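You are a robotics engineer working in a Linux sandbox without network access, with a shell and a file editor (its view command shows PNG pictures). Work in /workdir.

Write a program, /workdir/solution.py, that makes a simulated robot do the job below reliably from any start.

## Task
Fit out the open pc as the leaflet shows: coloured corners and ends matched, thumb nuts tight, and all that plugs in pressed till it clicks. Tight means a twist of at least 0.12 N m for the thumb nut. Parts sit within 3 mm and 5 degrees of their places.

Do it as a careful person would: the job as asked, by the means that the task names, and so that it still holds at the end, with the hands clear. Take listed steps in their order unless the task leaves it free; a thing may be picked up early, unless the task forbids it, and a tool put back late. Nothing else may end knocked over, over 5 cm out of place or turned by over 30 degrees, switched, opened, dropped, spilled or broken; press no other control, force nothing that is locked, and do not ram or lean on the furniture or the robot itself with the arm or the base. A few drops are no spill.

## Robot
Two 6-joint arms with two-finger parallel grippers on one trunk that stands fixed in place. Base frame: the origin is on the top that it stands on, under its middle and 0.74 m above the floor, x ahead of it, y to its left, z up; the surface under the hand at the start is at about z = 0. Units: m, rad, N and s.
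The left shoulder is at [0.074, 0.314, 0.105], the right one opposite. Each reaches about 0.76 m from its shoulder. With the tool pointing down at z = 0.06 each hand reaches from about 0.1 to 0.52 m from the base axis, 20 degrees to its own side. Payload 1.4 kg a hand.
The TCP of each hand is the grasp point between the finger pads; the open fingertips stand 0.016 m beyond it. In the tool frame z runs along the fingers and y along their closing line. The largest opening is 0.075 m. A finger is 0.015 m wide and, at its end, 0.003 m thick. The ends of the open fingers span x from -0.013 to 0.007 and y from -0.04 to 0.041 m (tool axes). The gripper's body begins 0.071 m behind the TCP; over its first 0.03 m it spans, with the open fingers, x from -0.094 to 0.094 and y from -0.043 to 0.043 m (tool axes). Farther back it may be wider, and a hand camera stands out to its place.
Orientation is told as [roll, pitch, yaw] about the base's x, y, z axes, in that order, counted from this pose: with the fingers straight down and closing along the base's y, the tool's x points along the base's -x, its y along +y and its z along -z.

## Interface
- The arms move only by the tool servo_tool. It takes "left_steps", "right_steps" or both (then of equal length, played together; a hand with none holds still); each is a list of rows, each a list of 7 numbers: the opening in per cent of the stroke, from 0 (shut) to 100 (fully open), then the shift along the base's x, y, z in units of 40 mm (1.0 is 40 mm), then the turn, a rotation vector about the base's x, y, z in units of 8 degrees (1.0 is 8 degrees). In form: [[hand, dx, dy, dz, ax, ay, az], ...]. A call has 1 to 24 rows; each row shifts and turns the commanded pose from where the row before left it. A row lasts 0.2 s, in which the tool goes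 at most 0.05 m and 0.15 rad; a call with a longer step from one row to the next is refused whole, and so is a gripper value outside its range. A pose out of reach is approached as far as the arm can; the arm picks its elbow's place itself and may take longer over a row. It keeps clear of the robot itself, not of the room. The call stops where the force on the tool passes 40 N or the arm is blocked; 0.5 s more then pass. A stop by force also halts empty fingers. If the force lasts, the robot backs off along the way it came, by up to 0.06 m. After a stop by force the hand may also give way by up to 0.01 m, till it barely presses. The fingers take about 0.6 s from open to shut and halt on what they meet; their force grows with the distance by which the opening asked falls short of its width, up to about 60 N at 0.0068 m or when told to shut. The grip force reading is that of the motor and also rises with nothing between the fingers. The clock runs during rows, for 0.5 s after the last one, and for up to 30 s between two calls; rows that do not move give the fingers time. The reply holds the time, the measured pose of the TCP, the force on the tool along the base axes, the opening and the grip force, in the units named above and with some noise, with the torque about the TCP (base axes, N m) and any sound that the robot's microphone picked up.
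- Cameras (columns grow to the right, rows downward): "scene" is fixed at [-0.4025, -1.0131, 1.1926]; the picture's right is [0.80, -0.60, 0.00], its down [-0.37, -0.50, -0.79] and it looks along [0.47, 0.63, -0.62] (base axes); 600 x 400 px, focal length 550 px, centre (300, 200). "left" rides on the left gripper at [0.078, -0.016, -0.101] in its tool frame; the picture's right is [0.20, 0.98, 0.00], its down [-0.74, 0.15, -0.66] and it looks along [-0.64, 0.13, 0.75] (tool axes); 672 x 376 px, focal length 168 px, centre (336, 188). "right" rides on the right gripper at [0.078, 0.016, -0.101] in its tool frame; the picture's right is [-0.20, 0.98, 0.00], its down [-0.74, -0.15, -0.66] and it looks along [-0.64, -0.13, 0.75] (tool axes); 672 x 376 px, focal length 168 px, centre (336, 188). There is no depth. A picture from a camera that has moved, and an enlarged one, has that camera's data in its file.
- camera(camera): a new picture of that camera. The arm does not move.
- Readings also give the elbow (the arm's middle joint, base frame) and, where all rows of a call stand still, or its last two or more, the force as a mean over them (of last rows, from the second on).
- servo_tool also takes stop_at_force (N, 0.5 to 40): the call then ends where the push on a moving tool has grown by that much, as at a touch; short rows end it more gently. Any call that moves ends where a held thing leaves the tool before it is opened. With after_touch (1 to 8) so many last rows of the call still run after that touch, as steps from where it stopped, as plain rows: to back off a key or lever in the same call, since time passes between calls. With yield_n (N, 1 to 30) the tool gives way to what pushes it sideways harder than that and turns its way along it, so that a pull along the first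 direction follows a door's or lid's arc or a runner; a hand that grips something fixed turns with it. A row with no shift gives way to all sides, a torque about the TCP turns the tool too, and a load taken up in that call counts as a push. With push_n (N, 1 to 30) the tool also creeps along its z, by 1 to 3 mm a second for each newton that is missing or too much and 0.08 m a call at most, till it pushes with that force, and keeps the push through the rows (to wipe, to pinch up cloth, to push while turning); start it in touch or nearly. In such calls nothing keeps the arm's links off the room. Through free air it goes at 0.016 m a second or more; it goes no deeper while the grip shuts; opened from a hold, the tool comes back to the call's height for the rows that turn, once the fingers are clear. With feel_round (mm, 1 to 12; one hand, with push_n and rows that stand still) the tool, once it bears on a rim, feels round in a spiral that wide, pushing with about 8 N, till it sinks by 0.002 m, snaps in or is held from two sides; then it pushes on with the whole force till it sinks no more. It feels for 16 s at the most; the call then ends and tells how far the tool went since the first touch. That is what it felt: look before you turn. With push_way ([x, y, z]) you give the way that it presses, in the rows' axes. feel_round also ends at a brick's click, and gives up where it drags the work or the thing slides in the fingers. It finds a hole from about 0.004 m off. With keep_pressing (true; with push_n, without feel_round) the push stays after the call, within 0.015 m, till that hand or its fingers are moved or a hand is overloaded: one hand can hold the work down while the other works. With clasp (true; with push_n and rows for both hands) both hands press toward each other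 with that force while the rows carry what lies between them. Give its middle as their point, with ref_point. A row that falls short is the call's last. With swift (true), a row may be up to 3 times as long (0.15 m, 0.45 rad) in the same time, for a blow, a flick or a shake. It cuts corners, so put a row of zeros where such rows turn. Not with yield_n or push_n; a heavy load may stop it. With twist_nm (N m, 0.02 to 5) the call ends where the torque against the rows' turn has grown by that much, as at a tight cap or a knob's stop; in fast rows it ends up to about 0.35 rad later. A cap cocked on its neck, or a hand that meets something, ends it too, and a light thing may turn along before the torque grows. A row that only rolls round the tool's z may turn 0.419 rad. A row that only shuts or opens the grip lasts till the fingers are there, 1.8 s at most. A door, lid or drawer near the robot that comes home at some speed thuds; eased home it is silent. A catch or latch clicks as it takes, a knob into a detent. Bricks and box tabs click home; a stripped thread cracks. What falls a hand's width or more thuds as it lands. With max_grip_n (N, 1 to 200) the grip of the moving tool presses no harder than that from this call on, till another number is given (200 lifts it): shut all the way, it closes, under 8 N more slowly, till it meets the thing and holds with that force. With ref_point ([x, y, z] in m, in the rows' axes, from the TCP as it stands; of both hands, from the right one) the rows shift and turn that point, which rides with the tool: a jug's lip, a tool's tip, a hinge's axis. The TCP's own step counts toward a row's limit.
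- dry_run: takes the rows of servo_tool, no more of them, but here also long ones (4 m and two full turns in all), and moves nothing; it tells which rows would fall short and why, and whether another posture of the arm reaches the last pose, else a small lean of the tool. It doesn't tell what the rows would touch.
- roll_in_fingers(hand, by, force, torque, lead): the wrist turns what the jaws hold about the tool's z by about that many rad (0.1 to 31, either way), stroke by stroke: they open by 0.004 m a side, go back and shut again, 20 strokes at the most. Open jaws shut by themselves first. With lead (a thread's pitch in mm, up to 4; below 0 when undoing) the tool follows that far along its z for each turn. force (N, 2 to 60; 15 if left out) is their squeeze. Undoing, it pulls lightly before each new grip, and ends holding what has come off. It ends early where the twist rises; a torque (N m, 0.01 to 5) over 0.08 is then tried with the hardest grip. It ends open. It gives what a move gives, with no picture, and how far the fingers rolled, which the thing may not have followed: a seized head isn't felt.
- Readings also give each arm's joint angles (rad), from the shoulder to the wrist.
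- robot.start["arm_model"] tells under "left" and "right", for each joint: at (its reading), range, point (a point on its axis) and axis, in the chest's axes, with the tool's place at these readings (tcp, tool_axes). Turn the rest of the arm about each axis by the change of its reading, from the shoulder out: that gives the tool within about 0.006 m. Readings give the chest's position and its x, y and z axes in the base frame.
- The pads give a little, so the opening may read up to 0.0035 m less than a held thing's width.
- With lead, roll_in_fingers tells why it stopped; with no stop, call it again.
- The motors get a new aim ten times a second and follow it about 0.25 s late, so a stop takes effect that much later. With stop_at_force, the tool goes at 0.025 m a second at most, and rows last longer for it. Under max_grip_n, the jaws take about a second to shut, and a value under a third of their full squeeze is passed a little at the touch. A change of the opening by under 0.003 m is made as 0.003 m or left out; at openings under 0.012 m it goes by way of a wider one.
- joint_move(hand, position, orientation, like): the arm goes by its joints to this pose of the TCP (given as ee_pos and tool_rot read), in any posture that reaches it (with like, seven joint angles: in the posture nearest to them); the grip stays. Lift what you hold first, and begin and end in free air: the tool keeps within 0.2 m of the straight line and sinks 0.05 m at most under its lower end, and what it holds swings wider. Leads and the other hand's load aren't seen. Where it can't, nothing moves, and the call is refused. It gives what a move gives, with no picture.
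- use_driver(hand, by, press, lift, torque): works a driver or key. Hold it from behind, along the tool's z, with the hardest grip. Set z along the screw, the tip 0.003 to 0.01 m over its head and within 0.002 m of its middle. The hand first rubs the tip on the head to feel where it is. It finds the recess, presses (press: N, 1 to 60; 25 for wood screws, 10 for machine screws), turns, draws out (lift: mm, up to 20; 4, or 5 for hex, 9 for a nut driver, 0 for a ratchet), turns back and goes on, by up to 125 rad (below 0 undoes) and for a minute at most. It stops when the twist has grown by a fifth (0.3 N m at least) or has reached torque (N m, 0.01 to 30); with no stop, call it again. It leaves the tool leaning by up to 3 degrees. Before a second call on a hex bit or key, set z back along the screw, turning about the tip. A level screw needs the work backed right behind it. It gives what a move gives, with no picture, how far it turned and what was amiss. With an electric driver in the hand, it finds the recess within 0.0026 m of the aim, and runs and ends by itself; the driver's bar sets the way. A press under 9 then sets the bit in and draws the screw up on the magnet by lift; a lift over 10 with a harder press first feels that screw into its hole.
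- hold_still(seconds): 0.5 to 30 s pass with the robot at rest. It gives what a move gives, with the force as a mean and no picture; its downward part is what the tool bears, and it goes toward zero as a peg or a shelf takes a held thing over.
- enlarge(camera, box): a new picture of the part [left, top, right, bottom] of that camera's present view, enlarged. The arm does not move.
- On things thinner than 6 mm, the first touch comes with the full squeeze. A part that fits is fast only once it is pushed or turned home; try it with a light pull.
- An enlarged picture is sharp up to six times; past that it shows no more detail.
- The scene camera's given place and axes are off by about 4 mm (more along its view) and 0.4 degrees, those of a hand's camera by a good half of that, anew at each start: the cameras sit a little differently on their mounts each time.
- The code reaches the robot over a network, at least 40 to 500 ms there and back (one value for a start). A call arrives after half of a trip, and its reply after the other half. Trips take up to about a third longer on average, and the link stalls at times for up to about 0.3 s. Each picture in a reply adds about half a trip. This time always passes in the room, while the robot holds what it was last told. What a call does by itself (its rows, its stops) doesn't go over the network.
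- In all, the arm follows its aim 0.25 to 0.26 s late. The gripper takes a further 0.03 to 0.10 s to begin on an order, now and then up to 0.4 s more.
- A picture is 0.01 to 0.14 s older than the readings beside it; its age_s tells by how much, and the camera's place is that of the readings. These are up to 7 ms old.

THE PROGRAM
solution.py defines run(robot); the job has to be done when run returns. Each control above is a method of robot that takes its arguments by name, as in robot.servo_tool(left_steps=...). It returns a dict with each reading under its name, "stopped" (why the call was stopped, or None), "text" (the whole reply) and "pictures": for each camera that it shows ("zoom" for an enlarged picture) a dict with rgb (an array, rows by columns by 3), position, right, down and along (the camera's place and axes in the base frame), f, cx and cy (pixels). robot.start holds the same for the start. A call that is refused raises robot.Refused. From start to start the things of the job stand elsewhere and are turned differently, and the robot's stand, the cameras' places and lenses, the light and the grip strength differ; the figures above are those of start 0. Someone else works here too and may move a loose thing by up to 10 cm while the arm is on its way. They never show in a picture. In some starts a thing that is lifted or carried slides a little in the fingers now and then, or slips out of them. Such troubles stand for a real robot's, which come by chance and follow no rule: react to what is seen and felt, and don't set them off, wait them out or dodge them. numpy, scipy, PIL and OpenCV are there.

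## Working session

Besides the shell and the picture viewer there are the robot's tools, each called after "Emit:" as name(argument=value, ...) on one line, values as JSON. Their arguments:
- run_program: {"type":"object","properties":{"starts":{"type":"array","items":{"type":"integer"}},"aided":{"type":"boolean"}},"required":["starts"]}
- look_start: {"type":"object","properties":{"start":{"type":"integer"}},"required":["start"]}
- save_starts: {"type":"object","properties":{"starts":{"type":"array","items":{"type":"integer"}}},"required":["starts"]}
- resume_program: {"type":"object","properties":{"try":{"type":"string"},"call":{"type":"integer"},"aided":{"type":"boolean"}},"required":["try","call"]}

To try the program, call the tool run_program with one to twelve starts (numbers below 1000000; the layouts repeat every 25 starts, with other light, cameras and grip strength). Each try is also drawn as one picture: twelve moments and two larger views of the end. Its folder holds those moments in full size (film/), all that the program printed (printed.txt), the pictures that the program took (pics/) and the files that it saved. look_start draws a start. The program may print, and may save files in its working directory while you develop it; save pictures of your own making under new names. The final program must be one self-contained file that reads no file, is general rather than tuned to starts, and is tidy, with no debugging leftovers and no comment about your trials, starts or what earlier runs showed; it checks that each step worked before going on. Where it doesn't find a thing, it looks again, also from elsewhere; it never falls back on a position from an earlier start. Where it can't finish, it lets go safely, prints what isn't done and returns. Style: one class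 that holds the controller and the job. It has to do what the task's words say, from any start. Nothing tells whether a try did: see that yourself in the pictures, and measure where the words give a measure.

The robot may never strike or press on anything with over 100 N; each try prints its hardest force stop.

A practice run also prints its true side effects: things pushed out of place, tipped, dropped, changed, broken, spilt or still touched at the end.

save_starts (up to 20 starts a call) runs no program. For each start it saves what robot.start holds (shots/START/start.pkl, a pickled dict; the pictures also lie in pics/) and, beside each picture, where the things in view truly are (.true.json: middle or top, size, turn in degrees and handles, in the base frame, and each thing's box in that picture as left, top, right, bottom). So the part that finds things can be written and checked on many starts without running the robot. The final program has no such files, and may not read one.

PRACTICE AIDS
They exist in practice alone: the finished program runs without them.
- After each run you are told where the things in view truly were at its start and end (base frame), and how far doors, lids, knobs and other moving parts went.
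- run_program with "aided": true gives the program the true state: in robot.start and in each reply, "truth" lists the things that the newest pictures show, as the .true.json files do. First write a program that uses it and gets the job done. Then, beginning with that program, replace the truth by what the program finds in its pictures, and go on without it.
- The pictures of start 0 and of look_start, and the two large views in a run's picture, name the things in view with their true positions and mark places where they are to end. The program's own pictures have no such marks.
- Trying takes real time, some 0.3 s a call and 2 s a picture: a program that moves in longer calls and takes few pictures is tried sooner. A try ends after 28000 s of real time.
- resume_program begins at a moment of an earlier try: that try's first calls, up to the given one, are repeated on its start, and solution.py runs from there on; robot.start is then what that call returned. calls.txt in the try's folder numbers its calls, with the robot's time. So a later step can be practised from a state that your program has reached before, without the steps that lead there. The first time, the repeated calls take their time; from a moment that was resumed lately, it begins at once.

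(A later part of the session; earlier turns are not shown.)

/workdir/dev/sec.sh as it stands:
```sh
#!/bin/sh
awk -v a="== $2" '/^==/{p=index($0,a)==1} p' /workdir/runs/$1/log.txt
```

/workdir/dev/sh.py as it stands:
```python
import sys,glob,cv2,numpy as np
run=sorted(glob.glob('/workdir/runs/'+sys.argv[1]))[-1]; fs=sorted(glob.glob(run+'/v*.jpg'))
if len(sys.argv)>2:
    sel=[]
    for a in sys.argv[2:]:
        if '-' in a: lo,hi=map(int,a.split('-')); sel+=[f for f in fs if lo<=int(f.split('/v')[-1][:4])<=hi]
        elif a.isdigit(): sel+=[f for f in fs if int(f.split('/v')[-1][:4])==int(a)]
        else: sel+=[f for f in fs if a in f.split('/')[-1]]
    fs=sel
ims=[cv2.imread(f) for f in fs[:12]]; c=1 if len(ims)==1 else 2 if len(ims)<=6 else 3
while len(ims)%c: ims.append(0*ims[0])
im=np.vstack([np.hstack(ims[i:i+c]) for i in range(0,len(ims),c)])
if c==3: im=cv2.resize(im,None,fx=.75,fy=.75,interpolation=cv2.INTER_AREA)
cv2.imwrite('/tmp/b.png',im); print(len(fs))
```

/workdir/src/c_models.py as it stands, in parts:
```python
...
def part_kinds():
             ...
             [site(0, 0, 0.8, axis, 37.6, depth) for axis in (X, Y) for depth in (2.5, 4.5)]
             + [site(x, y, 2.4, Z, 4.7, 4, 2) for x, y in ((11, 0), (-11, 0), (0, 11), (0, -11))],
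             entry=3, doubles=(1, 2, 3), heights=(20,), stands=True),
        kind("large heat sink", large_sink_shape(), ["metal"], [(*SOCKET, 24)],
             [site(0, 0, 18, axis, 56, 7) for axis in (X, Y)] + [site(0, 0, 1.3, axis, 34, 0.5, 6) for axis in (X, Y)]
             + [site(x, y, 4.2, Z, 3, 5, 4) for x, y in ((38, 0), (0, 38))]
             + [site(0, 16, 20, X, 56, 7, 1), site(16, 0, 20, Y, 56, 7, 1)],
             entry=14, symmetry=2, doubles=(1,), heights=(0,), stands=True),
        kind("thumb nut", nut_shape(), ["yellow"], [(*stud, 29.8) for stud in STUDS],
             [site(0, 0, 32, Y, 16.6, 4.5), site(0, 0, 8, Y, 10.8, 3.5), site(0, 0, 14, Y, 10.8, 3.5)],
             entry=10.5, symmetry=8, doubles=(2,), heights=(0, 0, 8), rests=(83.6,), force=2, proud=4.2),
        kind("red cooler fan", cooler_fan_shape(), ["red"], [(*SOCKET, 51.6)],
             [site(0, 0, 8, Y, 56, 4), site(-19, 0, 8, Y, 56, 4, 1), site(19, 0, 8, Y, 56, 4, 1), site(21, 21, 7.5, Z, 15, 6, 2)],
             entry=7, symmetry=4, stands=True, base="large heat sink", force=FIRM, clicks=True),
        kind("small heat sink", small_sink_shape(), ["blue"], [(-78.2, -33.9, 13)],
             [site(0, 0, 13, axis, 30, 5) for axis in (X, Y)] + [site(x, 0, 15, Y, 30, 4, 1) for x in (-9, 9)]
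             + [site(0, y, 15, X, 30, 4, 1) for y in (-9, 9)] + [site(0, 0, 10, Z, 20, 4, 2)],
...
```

View /tmp/b.png

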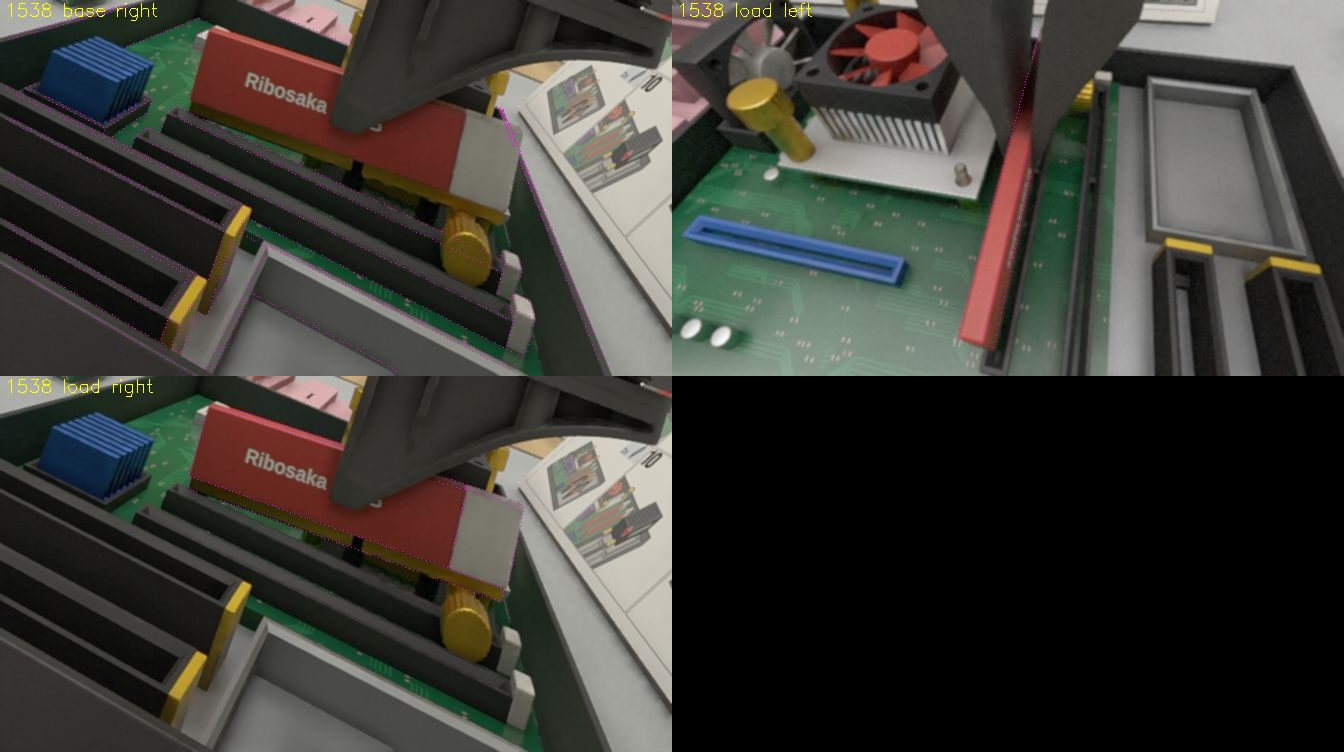

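```bash
cd /workdir; f(){ echo "-- $1"; awk -F'[][]' -v a=$2 -v b=$3 '{if($2+0>0)n=$2+0} n>=a && n<=b' runs/042_start$1/log.txt | grep -E "look_for|inspect|Trying|shove|closed" | sed 's/thumb nut //; s/  */ /g; s/\[ /[/g; s/rivals.*//; s/Trying again: the//' | cut -c1-100; }; f 36 391 730; f 30 418 760; python3 dev/sh.py 042_start36 391-730; ls runs/042_start36/v0[4-7]* | wc -l
```

```text
-- 36
 is not to be seen in its seat.
[410] look_for 4 [441.2 371.2 33.4] up [-0.9 0. -0.4] merit 0.18
[428] look_for 6 [442.8 372.8 28.3] up [-1. -0. 0.] merit 0.21
[447] look_for 6 [442.8 372.8 28.3] up [-1. -0. 0.] merit 0.21
[485] look_for 12 [442.8 372.8 28.3] up [-1. -0. 0.] merit 0.21
[490] inspect found 0.23 look 0.26 [149.4 6.5 86.1 -8.7 -3.1 0.5] at [439.6 372.2 37. ] 
 is not where it was.
[508] look_for 4 [440.3 371.5 34. ] up [-0.9 -0. -0.4] merit 0.16
[526] look_for 6 [440.3 371.5 34. ] up [-0.9 -0. -0.4] merit 0.16
[545] look_for 6 [233. 218.3 12.9] up [-0.9 0. 0.4] merit 0.17
[583] look_for 12 [233. 218.3 12.9] up [-0.9 0. 0.4] merit 0.17
[588] inspect found 0.11 look 0.03 [-160.1 1.8 76.6 18.9 -0.4 37.2] at [193. 230.2 11.8] 
 is not where it was.
[608] look_for 4 nothing
[630] look_for 6 nothing
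[651] look_for 6 nothing
[690] look_for 12 [67.7 178.7 2.7] up [-0.5 -0. 0.9] merit 0.16
[695] inspect found 0.46 look 0.53 [2.2 -1.5 -0.2 -0.3 2.9 -2.3] at [234.2 214.6 5.4] 
-- 30
 does not sit well.
[428] inspect found 0.49 look 0.54 [-0.9 1.1 -17. -0.1 0. 1.4] at [453. 145.4 30. ] 
[541] inspect found 0.46 look 0.45 [-0.4 -0.5 -0.6 -0. 1.1 2.1] at [145.8 73.3 5.6] 
 is not to be seen in its seat.
[615] look_for 4 [396.8 36.3 17.4] up [-1. -0. 0.1] merit 0.29
[615] shove cost inf
[620] inspect found 0.21 look 0.48 [-0.1 0. 0. -0.1 0.1 -1.3] at [395.5 36.3 17.4] 
[635] closed width 0.0 for 10.8
 was missed by the fingers.
[642] shove cost 15.2 left tip [445.2 37.4 17. ] tilt 8 [-106. -0.4 0. ]
[648] inspect found 0.46 look 0.44 [2. 6.4 -0.1 8.5 4.8 -5.6] at [390.6 40.9 8.3] 
[648] shove cost inf
 lies where no grip was found for it.
[669] look_for 4 [396.8 37.3 17.4] up [-1. -0. 0.1] merit 0.18
[691] look_for 6 [397.6 38.9 17.4] up [-1. 0. 0.1] merit 0.18
[713] look_for 6 [157. -243.9 16.3] up [-1. 0. -0.] merit 0.25
[719] inspect found 0.48 look 0.49 [1. 0.9 -0.1 -0.1 2. -0.7] at [189.1 -0.5 5.4] 
18
27
```

View /tmp/b.png

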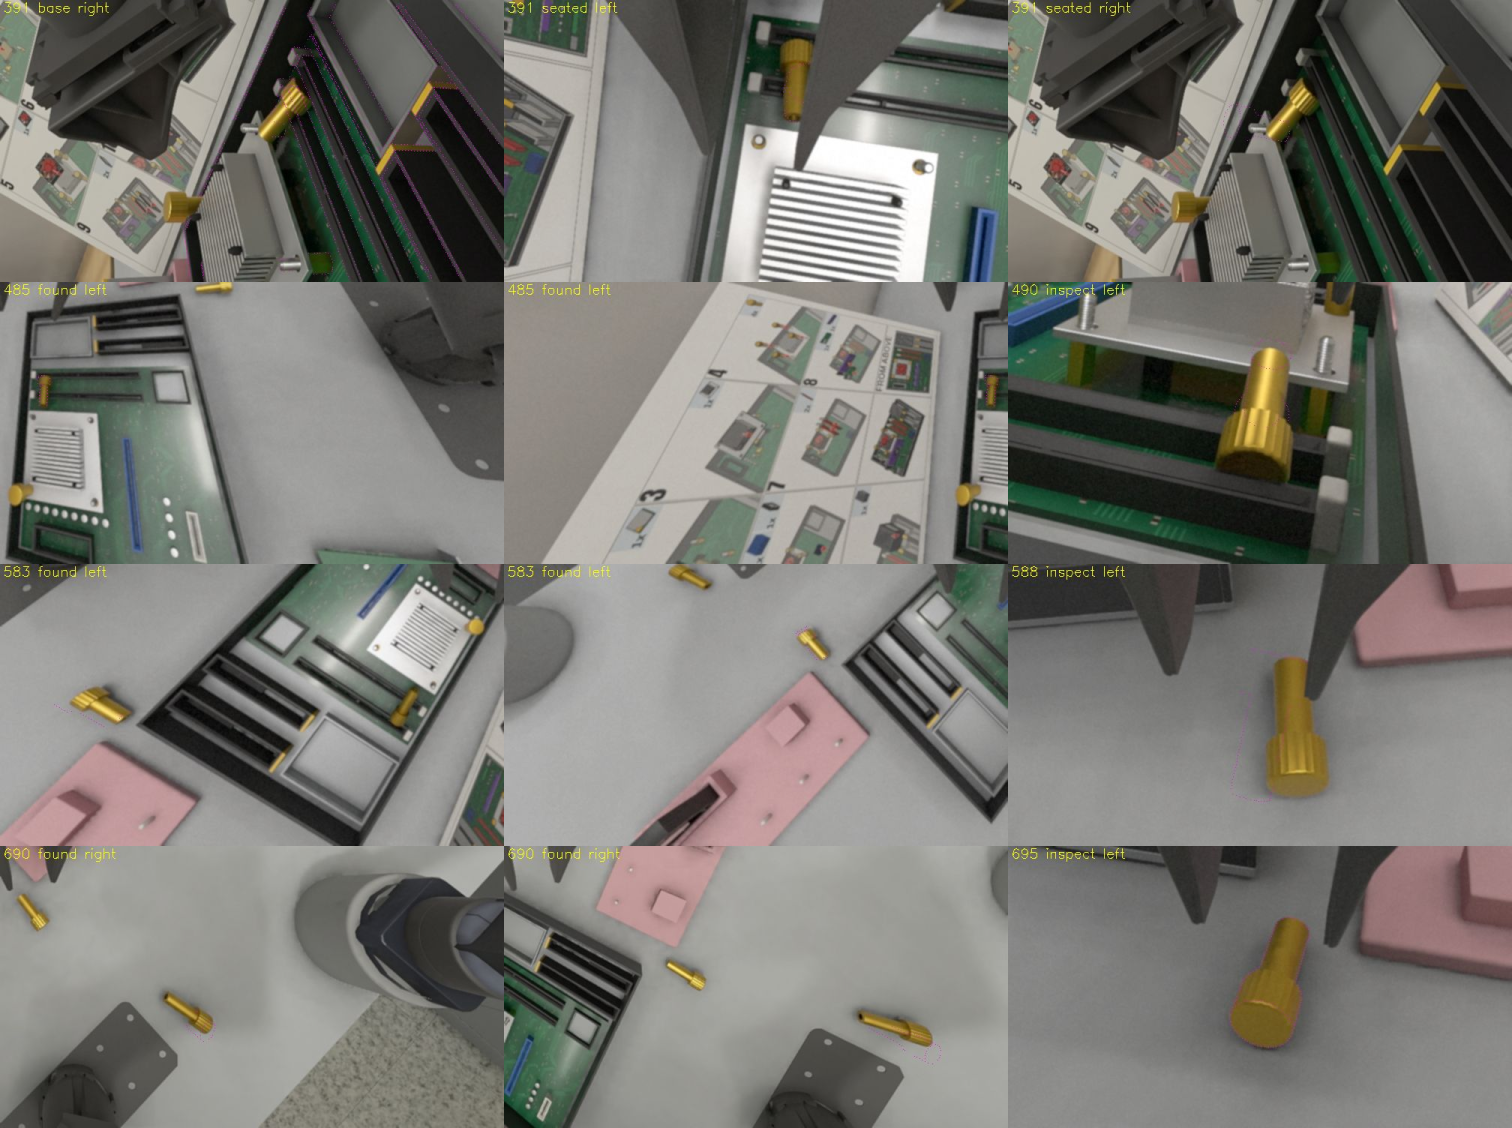

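```bash
cd /workdir; for r in 20 35; do sh dev/sec.sh 042_start$r 10.0 | grep -E "register|Trying|MOVED" | cut -c1-100 | head -7; done; n=$(sh dev/sec.sh 042_start20 10.0 | grep -m1 register | tr -d '[' | cut -d']' -f1); m=$(sh dev/sec.sh 042_start35 10.0 | grep -m1 register | tr -d '[' | cut -d']' -f1); python3 -c "
import cv2,glob,numpy as np
a=[cv2.imread(glob.glob('/workdir/runs/042_start%s/v%s_base*'%x)[0]) for x in (('20','$n'),('35','$m'))]
cv2.imwrite('/tmp/b.png',np.hstack(a))"; grep -n "\.count\b" src/*.py | grep -v "count(" | cut -c1-140
```

```text
[1759]    register right found 0.16 [-0.2  0.8 -2.4] [ -8.4 -16.3  -0.4]
Trying again: the seat of the power supply could not be made out.
[1776] PC MOVED [ 0.   0.   0.2  3.1 -0.   0. ]
[1783]    register right found 0.16 [-0.3 -0.2 -1.1] [ 1.4  2.2 -3.7]
Trying again: the seat of the power supply could not be made out.
[1802] PC MOVED [ 0.   0.  -0.2 -3.4  0.2  0. ]
[1848]    register left found 0.63 [ 0.2 -0.1  0.1] [ 0.1  0.9 -1.4]
[1492]    register right found 0.18 [-0.1  0.1  0.7] [-1.1  2.6  0.1]
Trying again: the seat of the power supply could not be made out.
[1509] PC MOVED [ 0.   0.   0.3 -0.5  2.9  0. ]
[1517]    register right found 0.19 [-1.1  0.4 -2.6] [ -3.3 -14.2  -4.2]
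Trying again: the seat of the power supply could not be made out.
[1534] PC MOVED [ 0.   0.  -0.6  0.3 -4.9  0. ]
[1541]    register right found 0.29 [-0.1  0.1  0.3] [-0.8 -0.1 -0.4]
```

View /tmp/b.png

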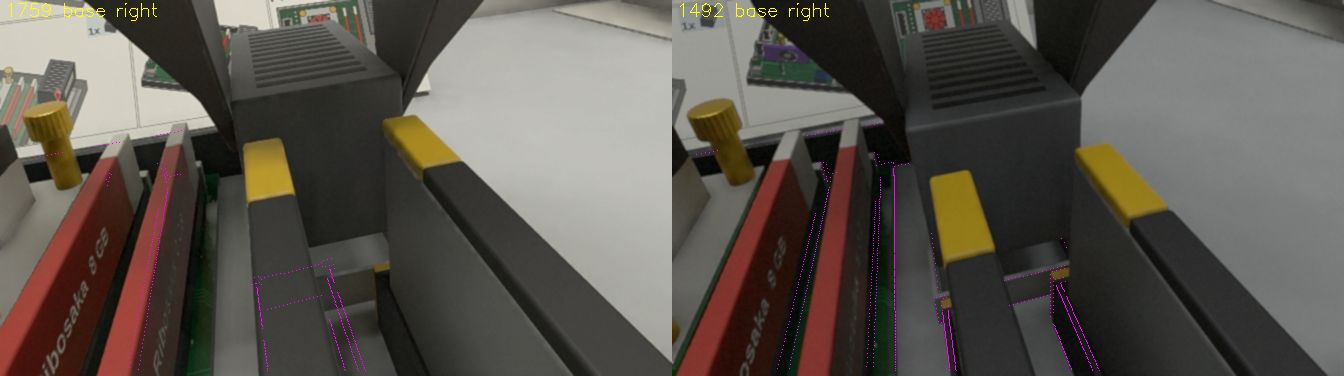

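```bash
cd /workdir; ls; wc -l src/*.py exp/dev.py; cat mk.sh
```

```text
__pycache__
dev
exp
mk.sh
pics
runs
shots
solution.py
src
src_c10
src_c6
src_c7
src_c8
src_c9
start0
survey.py
survey2.py
   103 src/a_head.py
    90 src/b_solids.py
   232 src/c_models.py
   237 src/d_vision.py
   348 src/d_vision2.py
   235 src/e_arm.py
    55 src/f_map.py
    45 src/f_plan.py
   282 src/g_robot.py
   145 src/h_calib.py
   135 src/i_find.py
   230 src/j_plan.py
    96 src/k_work.py
   159 src/l_look.py
   297 src/m_hand.py
   107 src/n_job.py
   126 exp/dev.py
  2922 total
#!/bin/sh
cd /workdir; cat src/*.py exp/dev.py $1 > solution.py; python3 -m py_compile solution.py && python3 -m pyflakes solution.py 2>/dev/null | grep -v "imported but" | head
```

```bash
cd /workdir; cat src/l_look.py
```

```text
    # ------------------------------------------------------------ looking closely

    def look_over(self, arm, shape, frame, spare):
        return self.look_at(arm, apply(frame, shape.bulk[0].points), spare)

    def post_witness(self, arm, shape, frame):
        """Brings the other hand to where its camera sees a shape from the side; gives a list of the hands that see it."""
        other, links = self.other(arm), self.links(arm, arm.joints)
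        points = apply(frame, shape.skin[::len(shape.skin) // 20 + 1])
        middle = points.mean(0)
        joints = self.viewpoints(other, np.tile(middle, (6000, 1)), (0.18, 0.55), 0.35 if middle[Z] < 0.1 else -0.2)[:400]
        sights = (self.links(other, joints).tool @ other.mount)[:, :3, 3] - middle
        lines = points + np.geomspace(0.008, 0.16, 8)[:, None, None, None] * unit(sights)[:, None]
        free = (room_over(self.levels, lines) >= 0) & (room_along(*links.points[2:4], lines) > 0.04)
        free &= room_beside(hand_solids(arm.side, round(arm.width, 3)), apply(inverse(links.tool), lines)) > 0
        parallax = length(np.cross(unit(sights), unit((links.tool @ arm.mount)[:3, 3] - middle)))
        worth = free.all(0).mean(1) * parallax * (0.7 + np.abs(unit(sights) @ links.tool[:3, Y]))
        options = joints[np.argsort(-worth / np.maximum(length(sights), 0.28))[:80]]
        for goal in options[self.room_for(other, options) > 0.04][:4] if len(options) else []:
            waypoints = self.route(other, goal)
            if waypoints:
                self.glide(other, waypoints, rest=3)
                return [arm, other]
        trace('NO WITNESS', len(joints))  #dbg
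        return [arm]

    def inspect(self, arm, part):
        """Tells from close by where a resting part is; gives its pose as this hand sees it, or None where it lies far off."""
        kind, before = part.kind, part.pose
        view, = self.prepare([self.look_over(arm, part.shape, part.pose, 0.02)], [part])
        others = self.scene([part])
        best = weigh([view], kind, before, others)
        rivals = [weigh([view], kind, bedded(kind, frame), others) for frame in mistakable(kind, before)]
        if best.merit < 0.3:
            near = lambda points: length(points - apply(before, part.shape.middle)) < 0.04
            rivals.append(detect([view], kind, near, self.present([part]), self.random) or best)
        best = max([best] + [seen for seen in rivals if seen.merit > 1.07 * best.merit], key=lambda seen: seen.merit)
        trace('inspect', kind.name, 'found %.2f look %.2f' % (best.found, best.look), steps(before, best.pose), 'at', best.pose[:3, 3] / MM, 'rivals', ' '.join('%.2f' % (r.merit / (best.merit + 1e-6)) for r in rivals))  #dbg
        shot([view], part.shape, best.pose, others, 'inspect')  #dbg
        frame = aligned(kind, bedded(kind, best.pose), before)
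        moved = length(apply(frame, part.shape.skin) - apply(before, part.shape.skin)).max()
        if best.merit < (0.13 if moved < 0.02 else 0.2):
            self.lose(part, "is not where it was", doubted=True)
        part.pose, part.merit = frame, best.merit
        if moved < 5 * MM:
            return shifted(part.pose, (apply(best.pose, part.shape.middle) - apply(part.pose, part.shape.middle)))
        return None

    def lose(self, part, why, doubted=False):
        """Strikes off a part's pose, so that it will be looked for, lying any way up."""
        part.last, part.pose, part.seat = apply(part.pose, part.shape.middle), None, None
        part.kind, part.misses = tumbled(part.kind), 0
        part.doubted += [part.last] * doubted
        raise Trouble(f"the {part.kind.name} {why}")

    def miss_load(self, arm):
        load, arm.load = arm.load, None
        load.part.pose = self.tool(arm) @ load.pose
        self.lose(load.part, "slipped out of the fingers")

    def feel_load(self, arm):
        """Checks that the part is still between the fingers; gives its pose."""
        if arm.load.width > THIN and arm.width < 0.6 * MM:
            self.miss_load(arm)
        arm.load.part.pose = self.tool(arm) @ arm.load.pose
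        return arm.load.part.pose

    def fit_load(self, arm, views, others):
        """Tells from these views, its own hand's first, how a part sits in the fingers; gives how well it shows."""
        load, tool = arm.load, views[0].tool
        spread = about(pose(position=-PAD) @ load.pose, doubt([1, 3, 1], [2, 0.8, 2])) / (1 if len(views) > 1 else 6)
        seen = home_in(views, load.part.shape, tool @ load.pose, spread, others, self.random, 0.9, 4, 1.25 if load.sure else 1.1)
        trace('load', load.part.kind.name, 'views %d found %.2f width %.1f' % (len(views), seen.found, arm.width / MM), steps(pose(position=PAD), aligned(load.part.kind, inverse(tool) @ seen.pose, load.pose) @ inverse(load.pose) @ pose(position=PAD)))  #dbg
        shot(views, load.part.shape, seen.pose, others, 'load')  #dbg
        if seen.found > 0.2:
            load.pose = aligned(load.part.kind, inverse(tool) @ seen.pose, load.pose)
            load.sure |= len(views) > 1
        return seen.found

    def check_load(self, arm, witness=False):
        """Looks how the part sits in the fingers, in free air; gives how well it shows."""
        shape, frame = arm.load.part.shape, self.feel_load(arm)
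        hands = self.post_witness(arm, shape, frame) if witness else [arm]
        views = [self.look_over(arm, shape, self.feel_load(arm), 0.015)]
        for other in hands[1:]:
            fingers, tool = fingers_shape(round(arm.width, 4)), views[0].tool
            side = self.look_at(other, np.r_[apply(frame, shape.skin), apply(tool, fingers.skin)], 0.01)
            holder = side.own.pop(1)
            if register(side, fingers, tool, apply(tool, PAD), [(shape, frame)], self.random) > 0.2:
                side.own.append(holder)
                views.append(side)
        return self.fit_load(arm, views, [])

    def show_load(self, arm):
        """Holds the part up between the arms for a look from both."""
        options = self.solve(arm, meeting_poses(arm.side)[:600])
        options = options[np.argsort(length(options - arm.joints))[:100]]
        self.travel(arm, options[np.minimum(self.room_for(arm, options), 0.06).argmax()])
        self.check_load(arm, witness=True)
        arm.load.sure = True

    def move_pc(self, frame):
        """Enters that the PC now stands at this pose, with all that is fitted in it."""
        trace('PC MOVED', steps(self.pc.pose, level(frame)))  #dbg
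        shift = level(frame) @ inverse(self.pc.pose)
        for thing in [self.pc] + [thing for thing in self.things if thing.seat is not None]:
            thing.pose = shift @ thing.pose
        self.chart()

    def seat_views(self, hands, part, place):
        """Pictures of a part and its place in the PC from these hands, each laid onto what the part is fitted to."""
        base = next((t for t in self.things if t.kind and t.kind.name == part.kind.base), self.pc)
        points = np.r_[apply(part.pose, part.shape.skin), apply(self.pc.pose @ place, np.c_[0.05 * np.array(SIGNS), np.zeros(4)])]
        views = []
        for hand in hands:
            view, middle = self.look_at(hand, points, 0.008), apply(self.pc.pose, place[:3, 3])
            others, eye = self.scene([base, part]) + [(part.shape, part.pose)], view.pose
            found = register(view, base.shape, base.pose, middle, others, self.random)
            shot([view], base.shape, base.pose, others, 'base')  #dbg
            drift = eye @ inverse(view.pose)
            if found > 0.2 and not views and length((apply(drift, middle) - middle)[:2]) > 4 * MM:
                before = self.pc.pose
                self.move_pc(drift @ before)
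                move_view(view, self.pc.pose @ inverse(before))
            if found > 0.2:
                views.append(view)
            elif not views:
                self.pc.astray = True
                raise Trouble(f"the seat of the {part.kind.name} could not be made out")
        return views

    def as_read(self, view, place):
        """A place in the PC as the readings of the arm that took this view have it."""
        return self.links(view.arm, view.joints).tool @ inverse(view.tool) @ self.pc.pose @ place

    def sight_seat(self, hands, place):
        """Looks at the held part over its place; gives that as the first hand's readings have it."""
        arm = hands[0]
        self.feel_load(arm)
        views = self.seat_views(hands, arm.load.part, place)
        self.fit_load(arm, views, self.scene())
        return self.as_read(views[0], place)

    def check_seated(self, hands, part, place):
        """Looks at a part that was let go in its place; tells by how much it stands too high."""
        views = self.seat_views(hands, part, place)
        others, shape, frame = self.scene([part]), part.shape, self.pc.pose @ place
        seen = home_in(views, shape, part.pose, about(pose(position=-shape.middle), doubt(1.5, 1.5)), others, self.random, 0.4, 4, 1.2)
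        part.pose = aligned(part.kind, seen.pose, frame)
        off = gap(frame, part.pose)
        trace('seated', part.kind.name, 'views %d found %.2f' % (len(views), seen.found), steps(frame, part.pose))  #dbg
        shot(views, shape, part.pose, others, 'seated')  #dbg
        if seen.found < 0.15:
            self.lose(part, "is not to be seen in its seat")
        if length(off[3:5]) > 3.5 * MM or length(off[:2]) > part.kind.slant or off[5] > part.kind.proud + 2.2 * MM:
            part.kind, part.seat = tumbled(part.kind), None
            raise Trouble(f"the {part.kind.name} does not sit well")
        return off[5]
```

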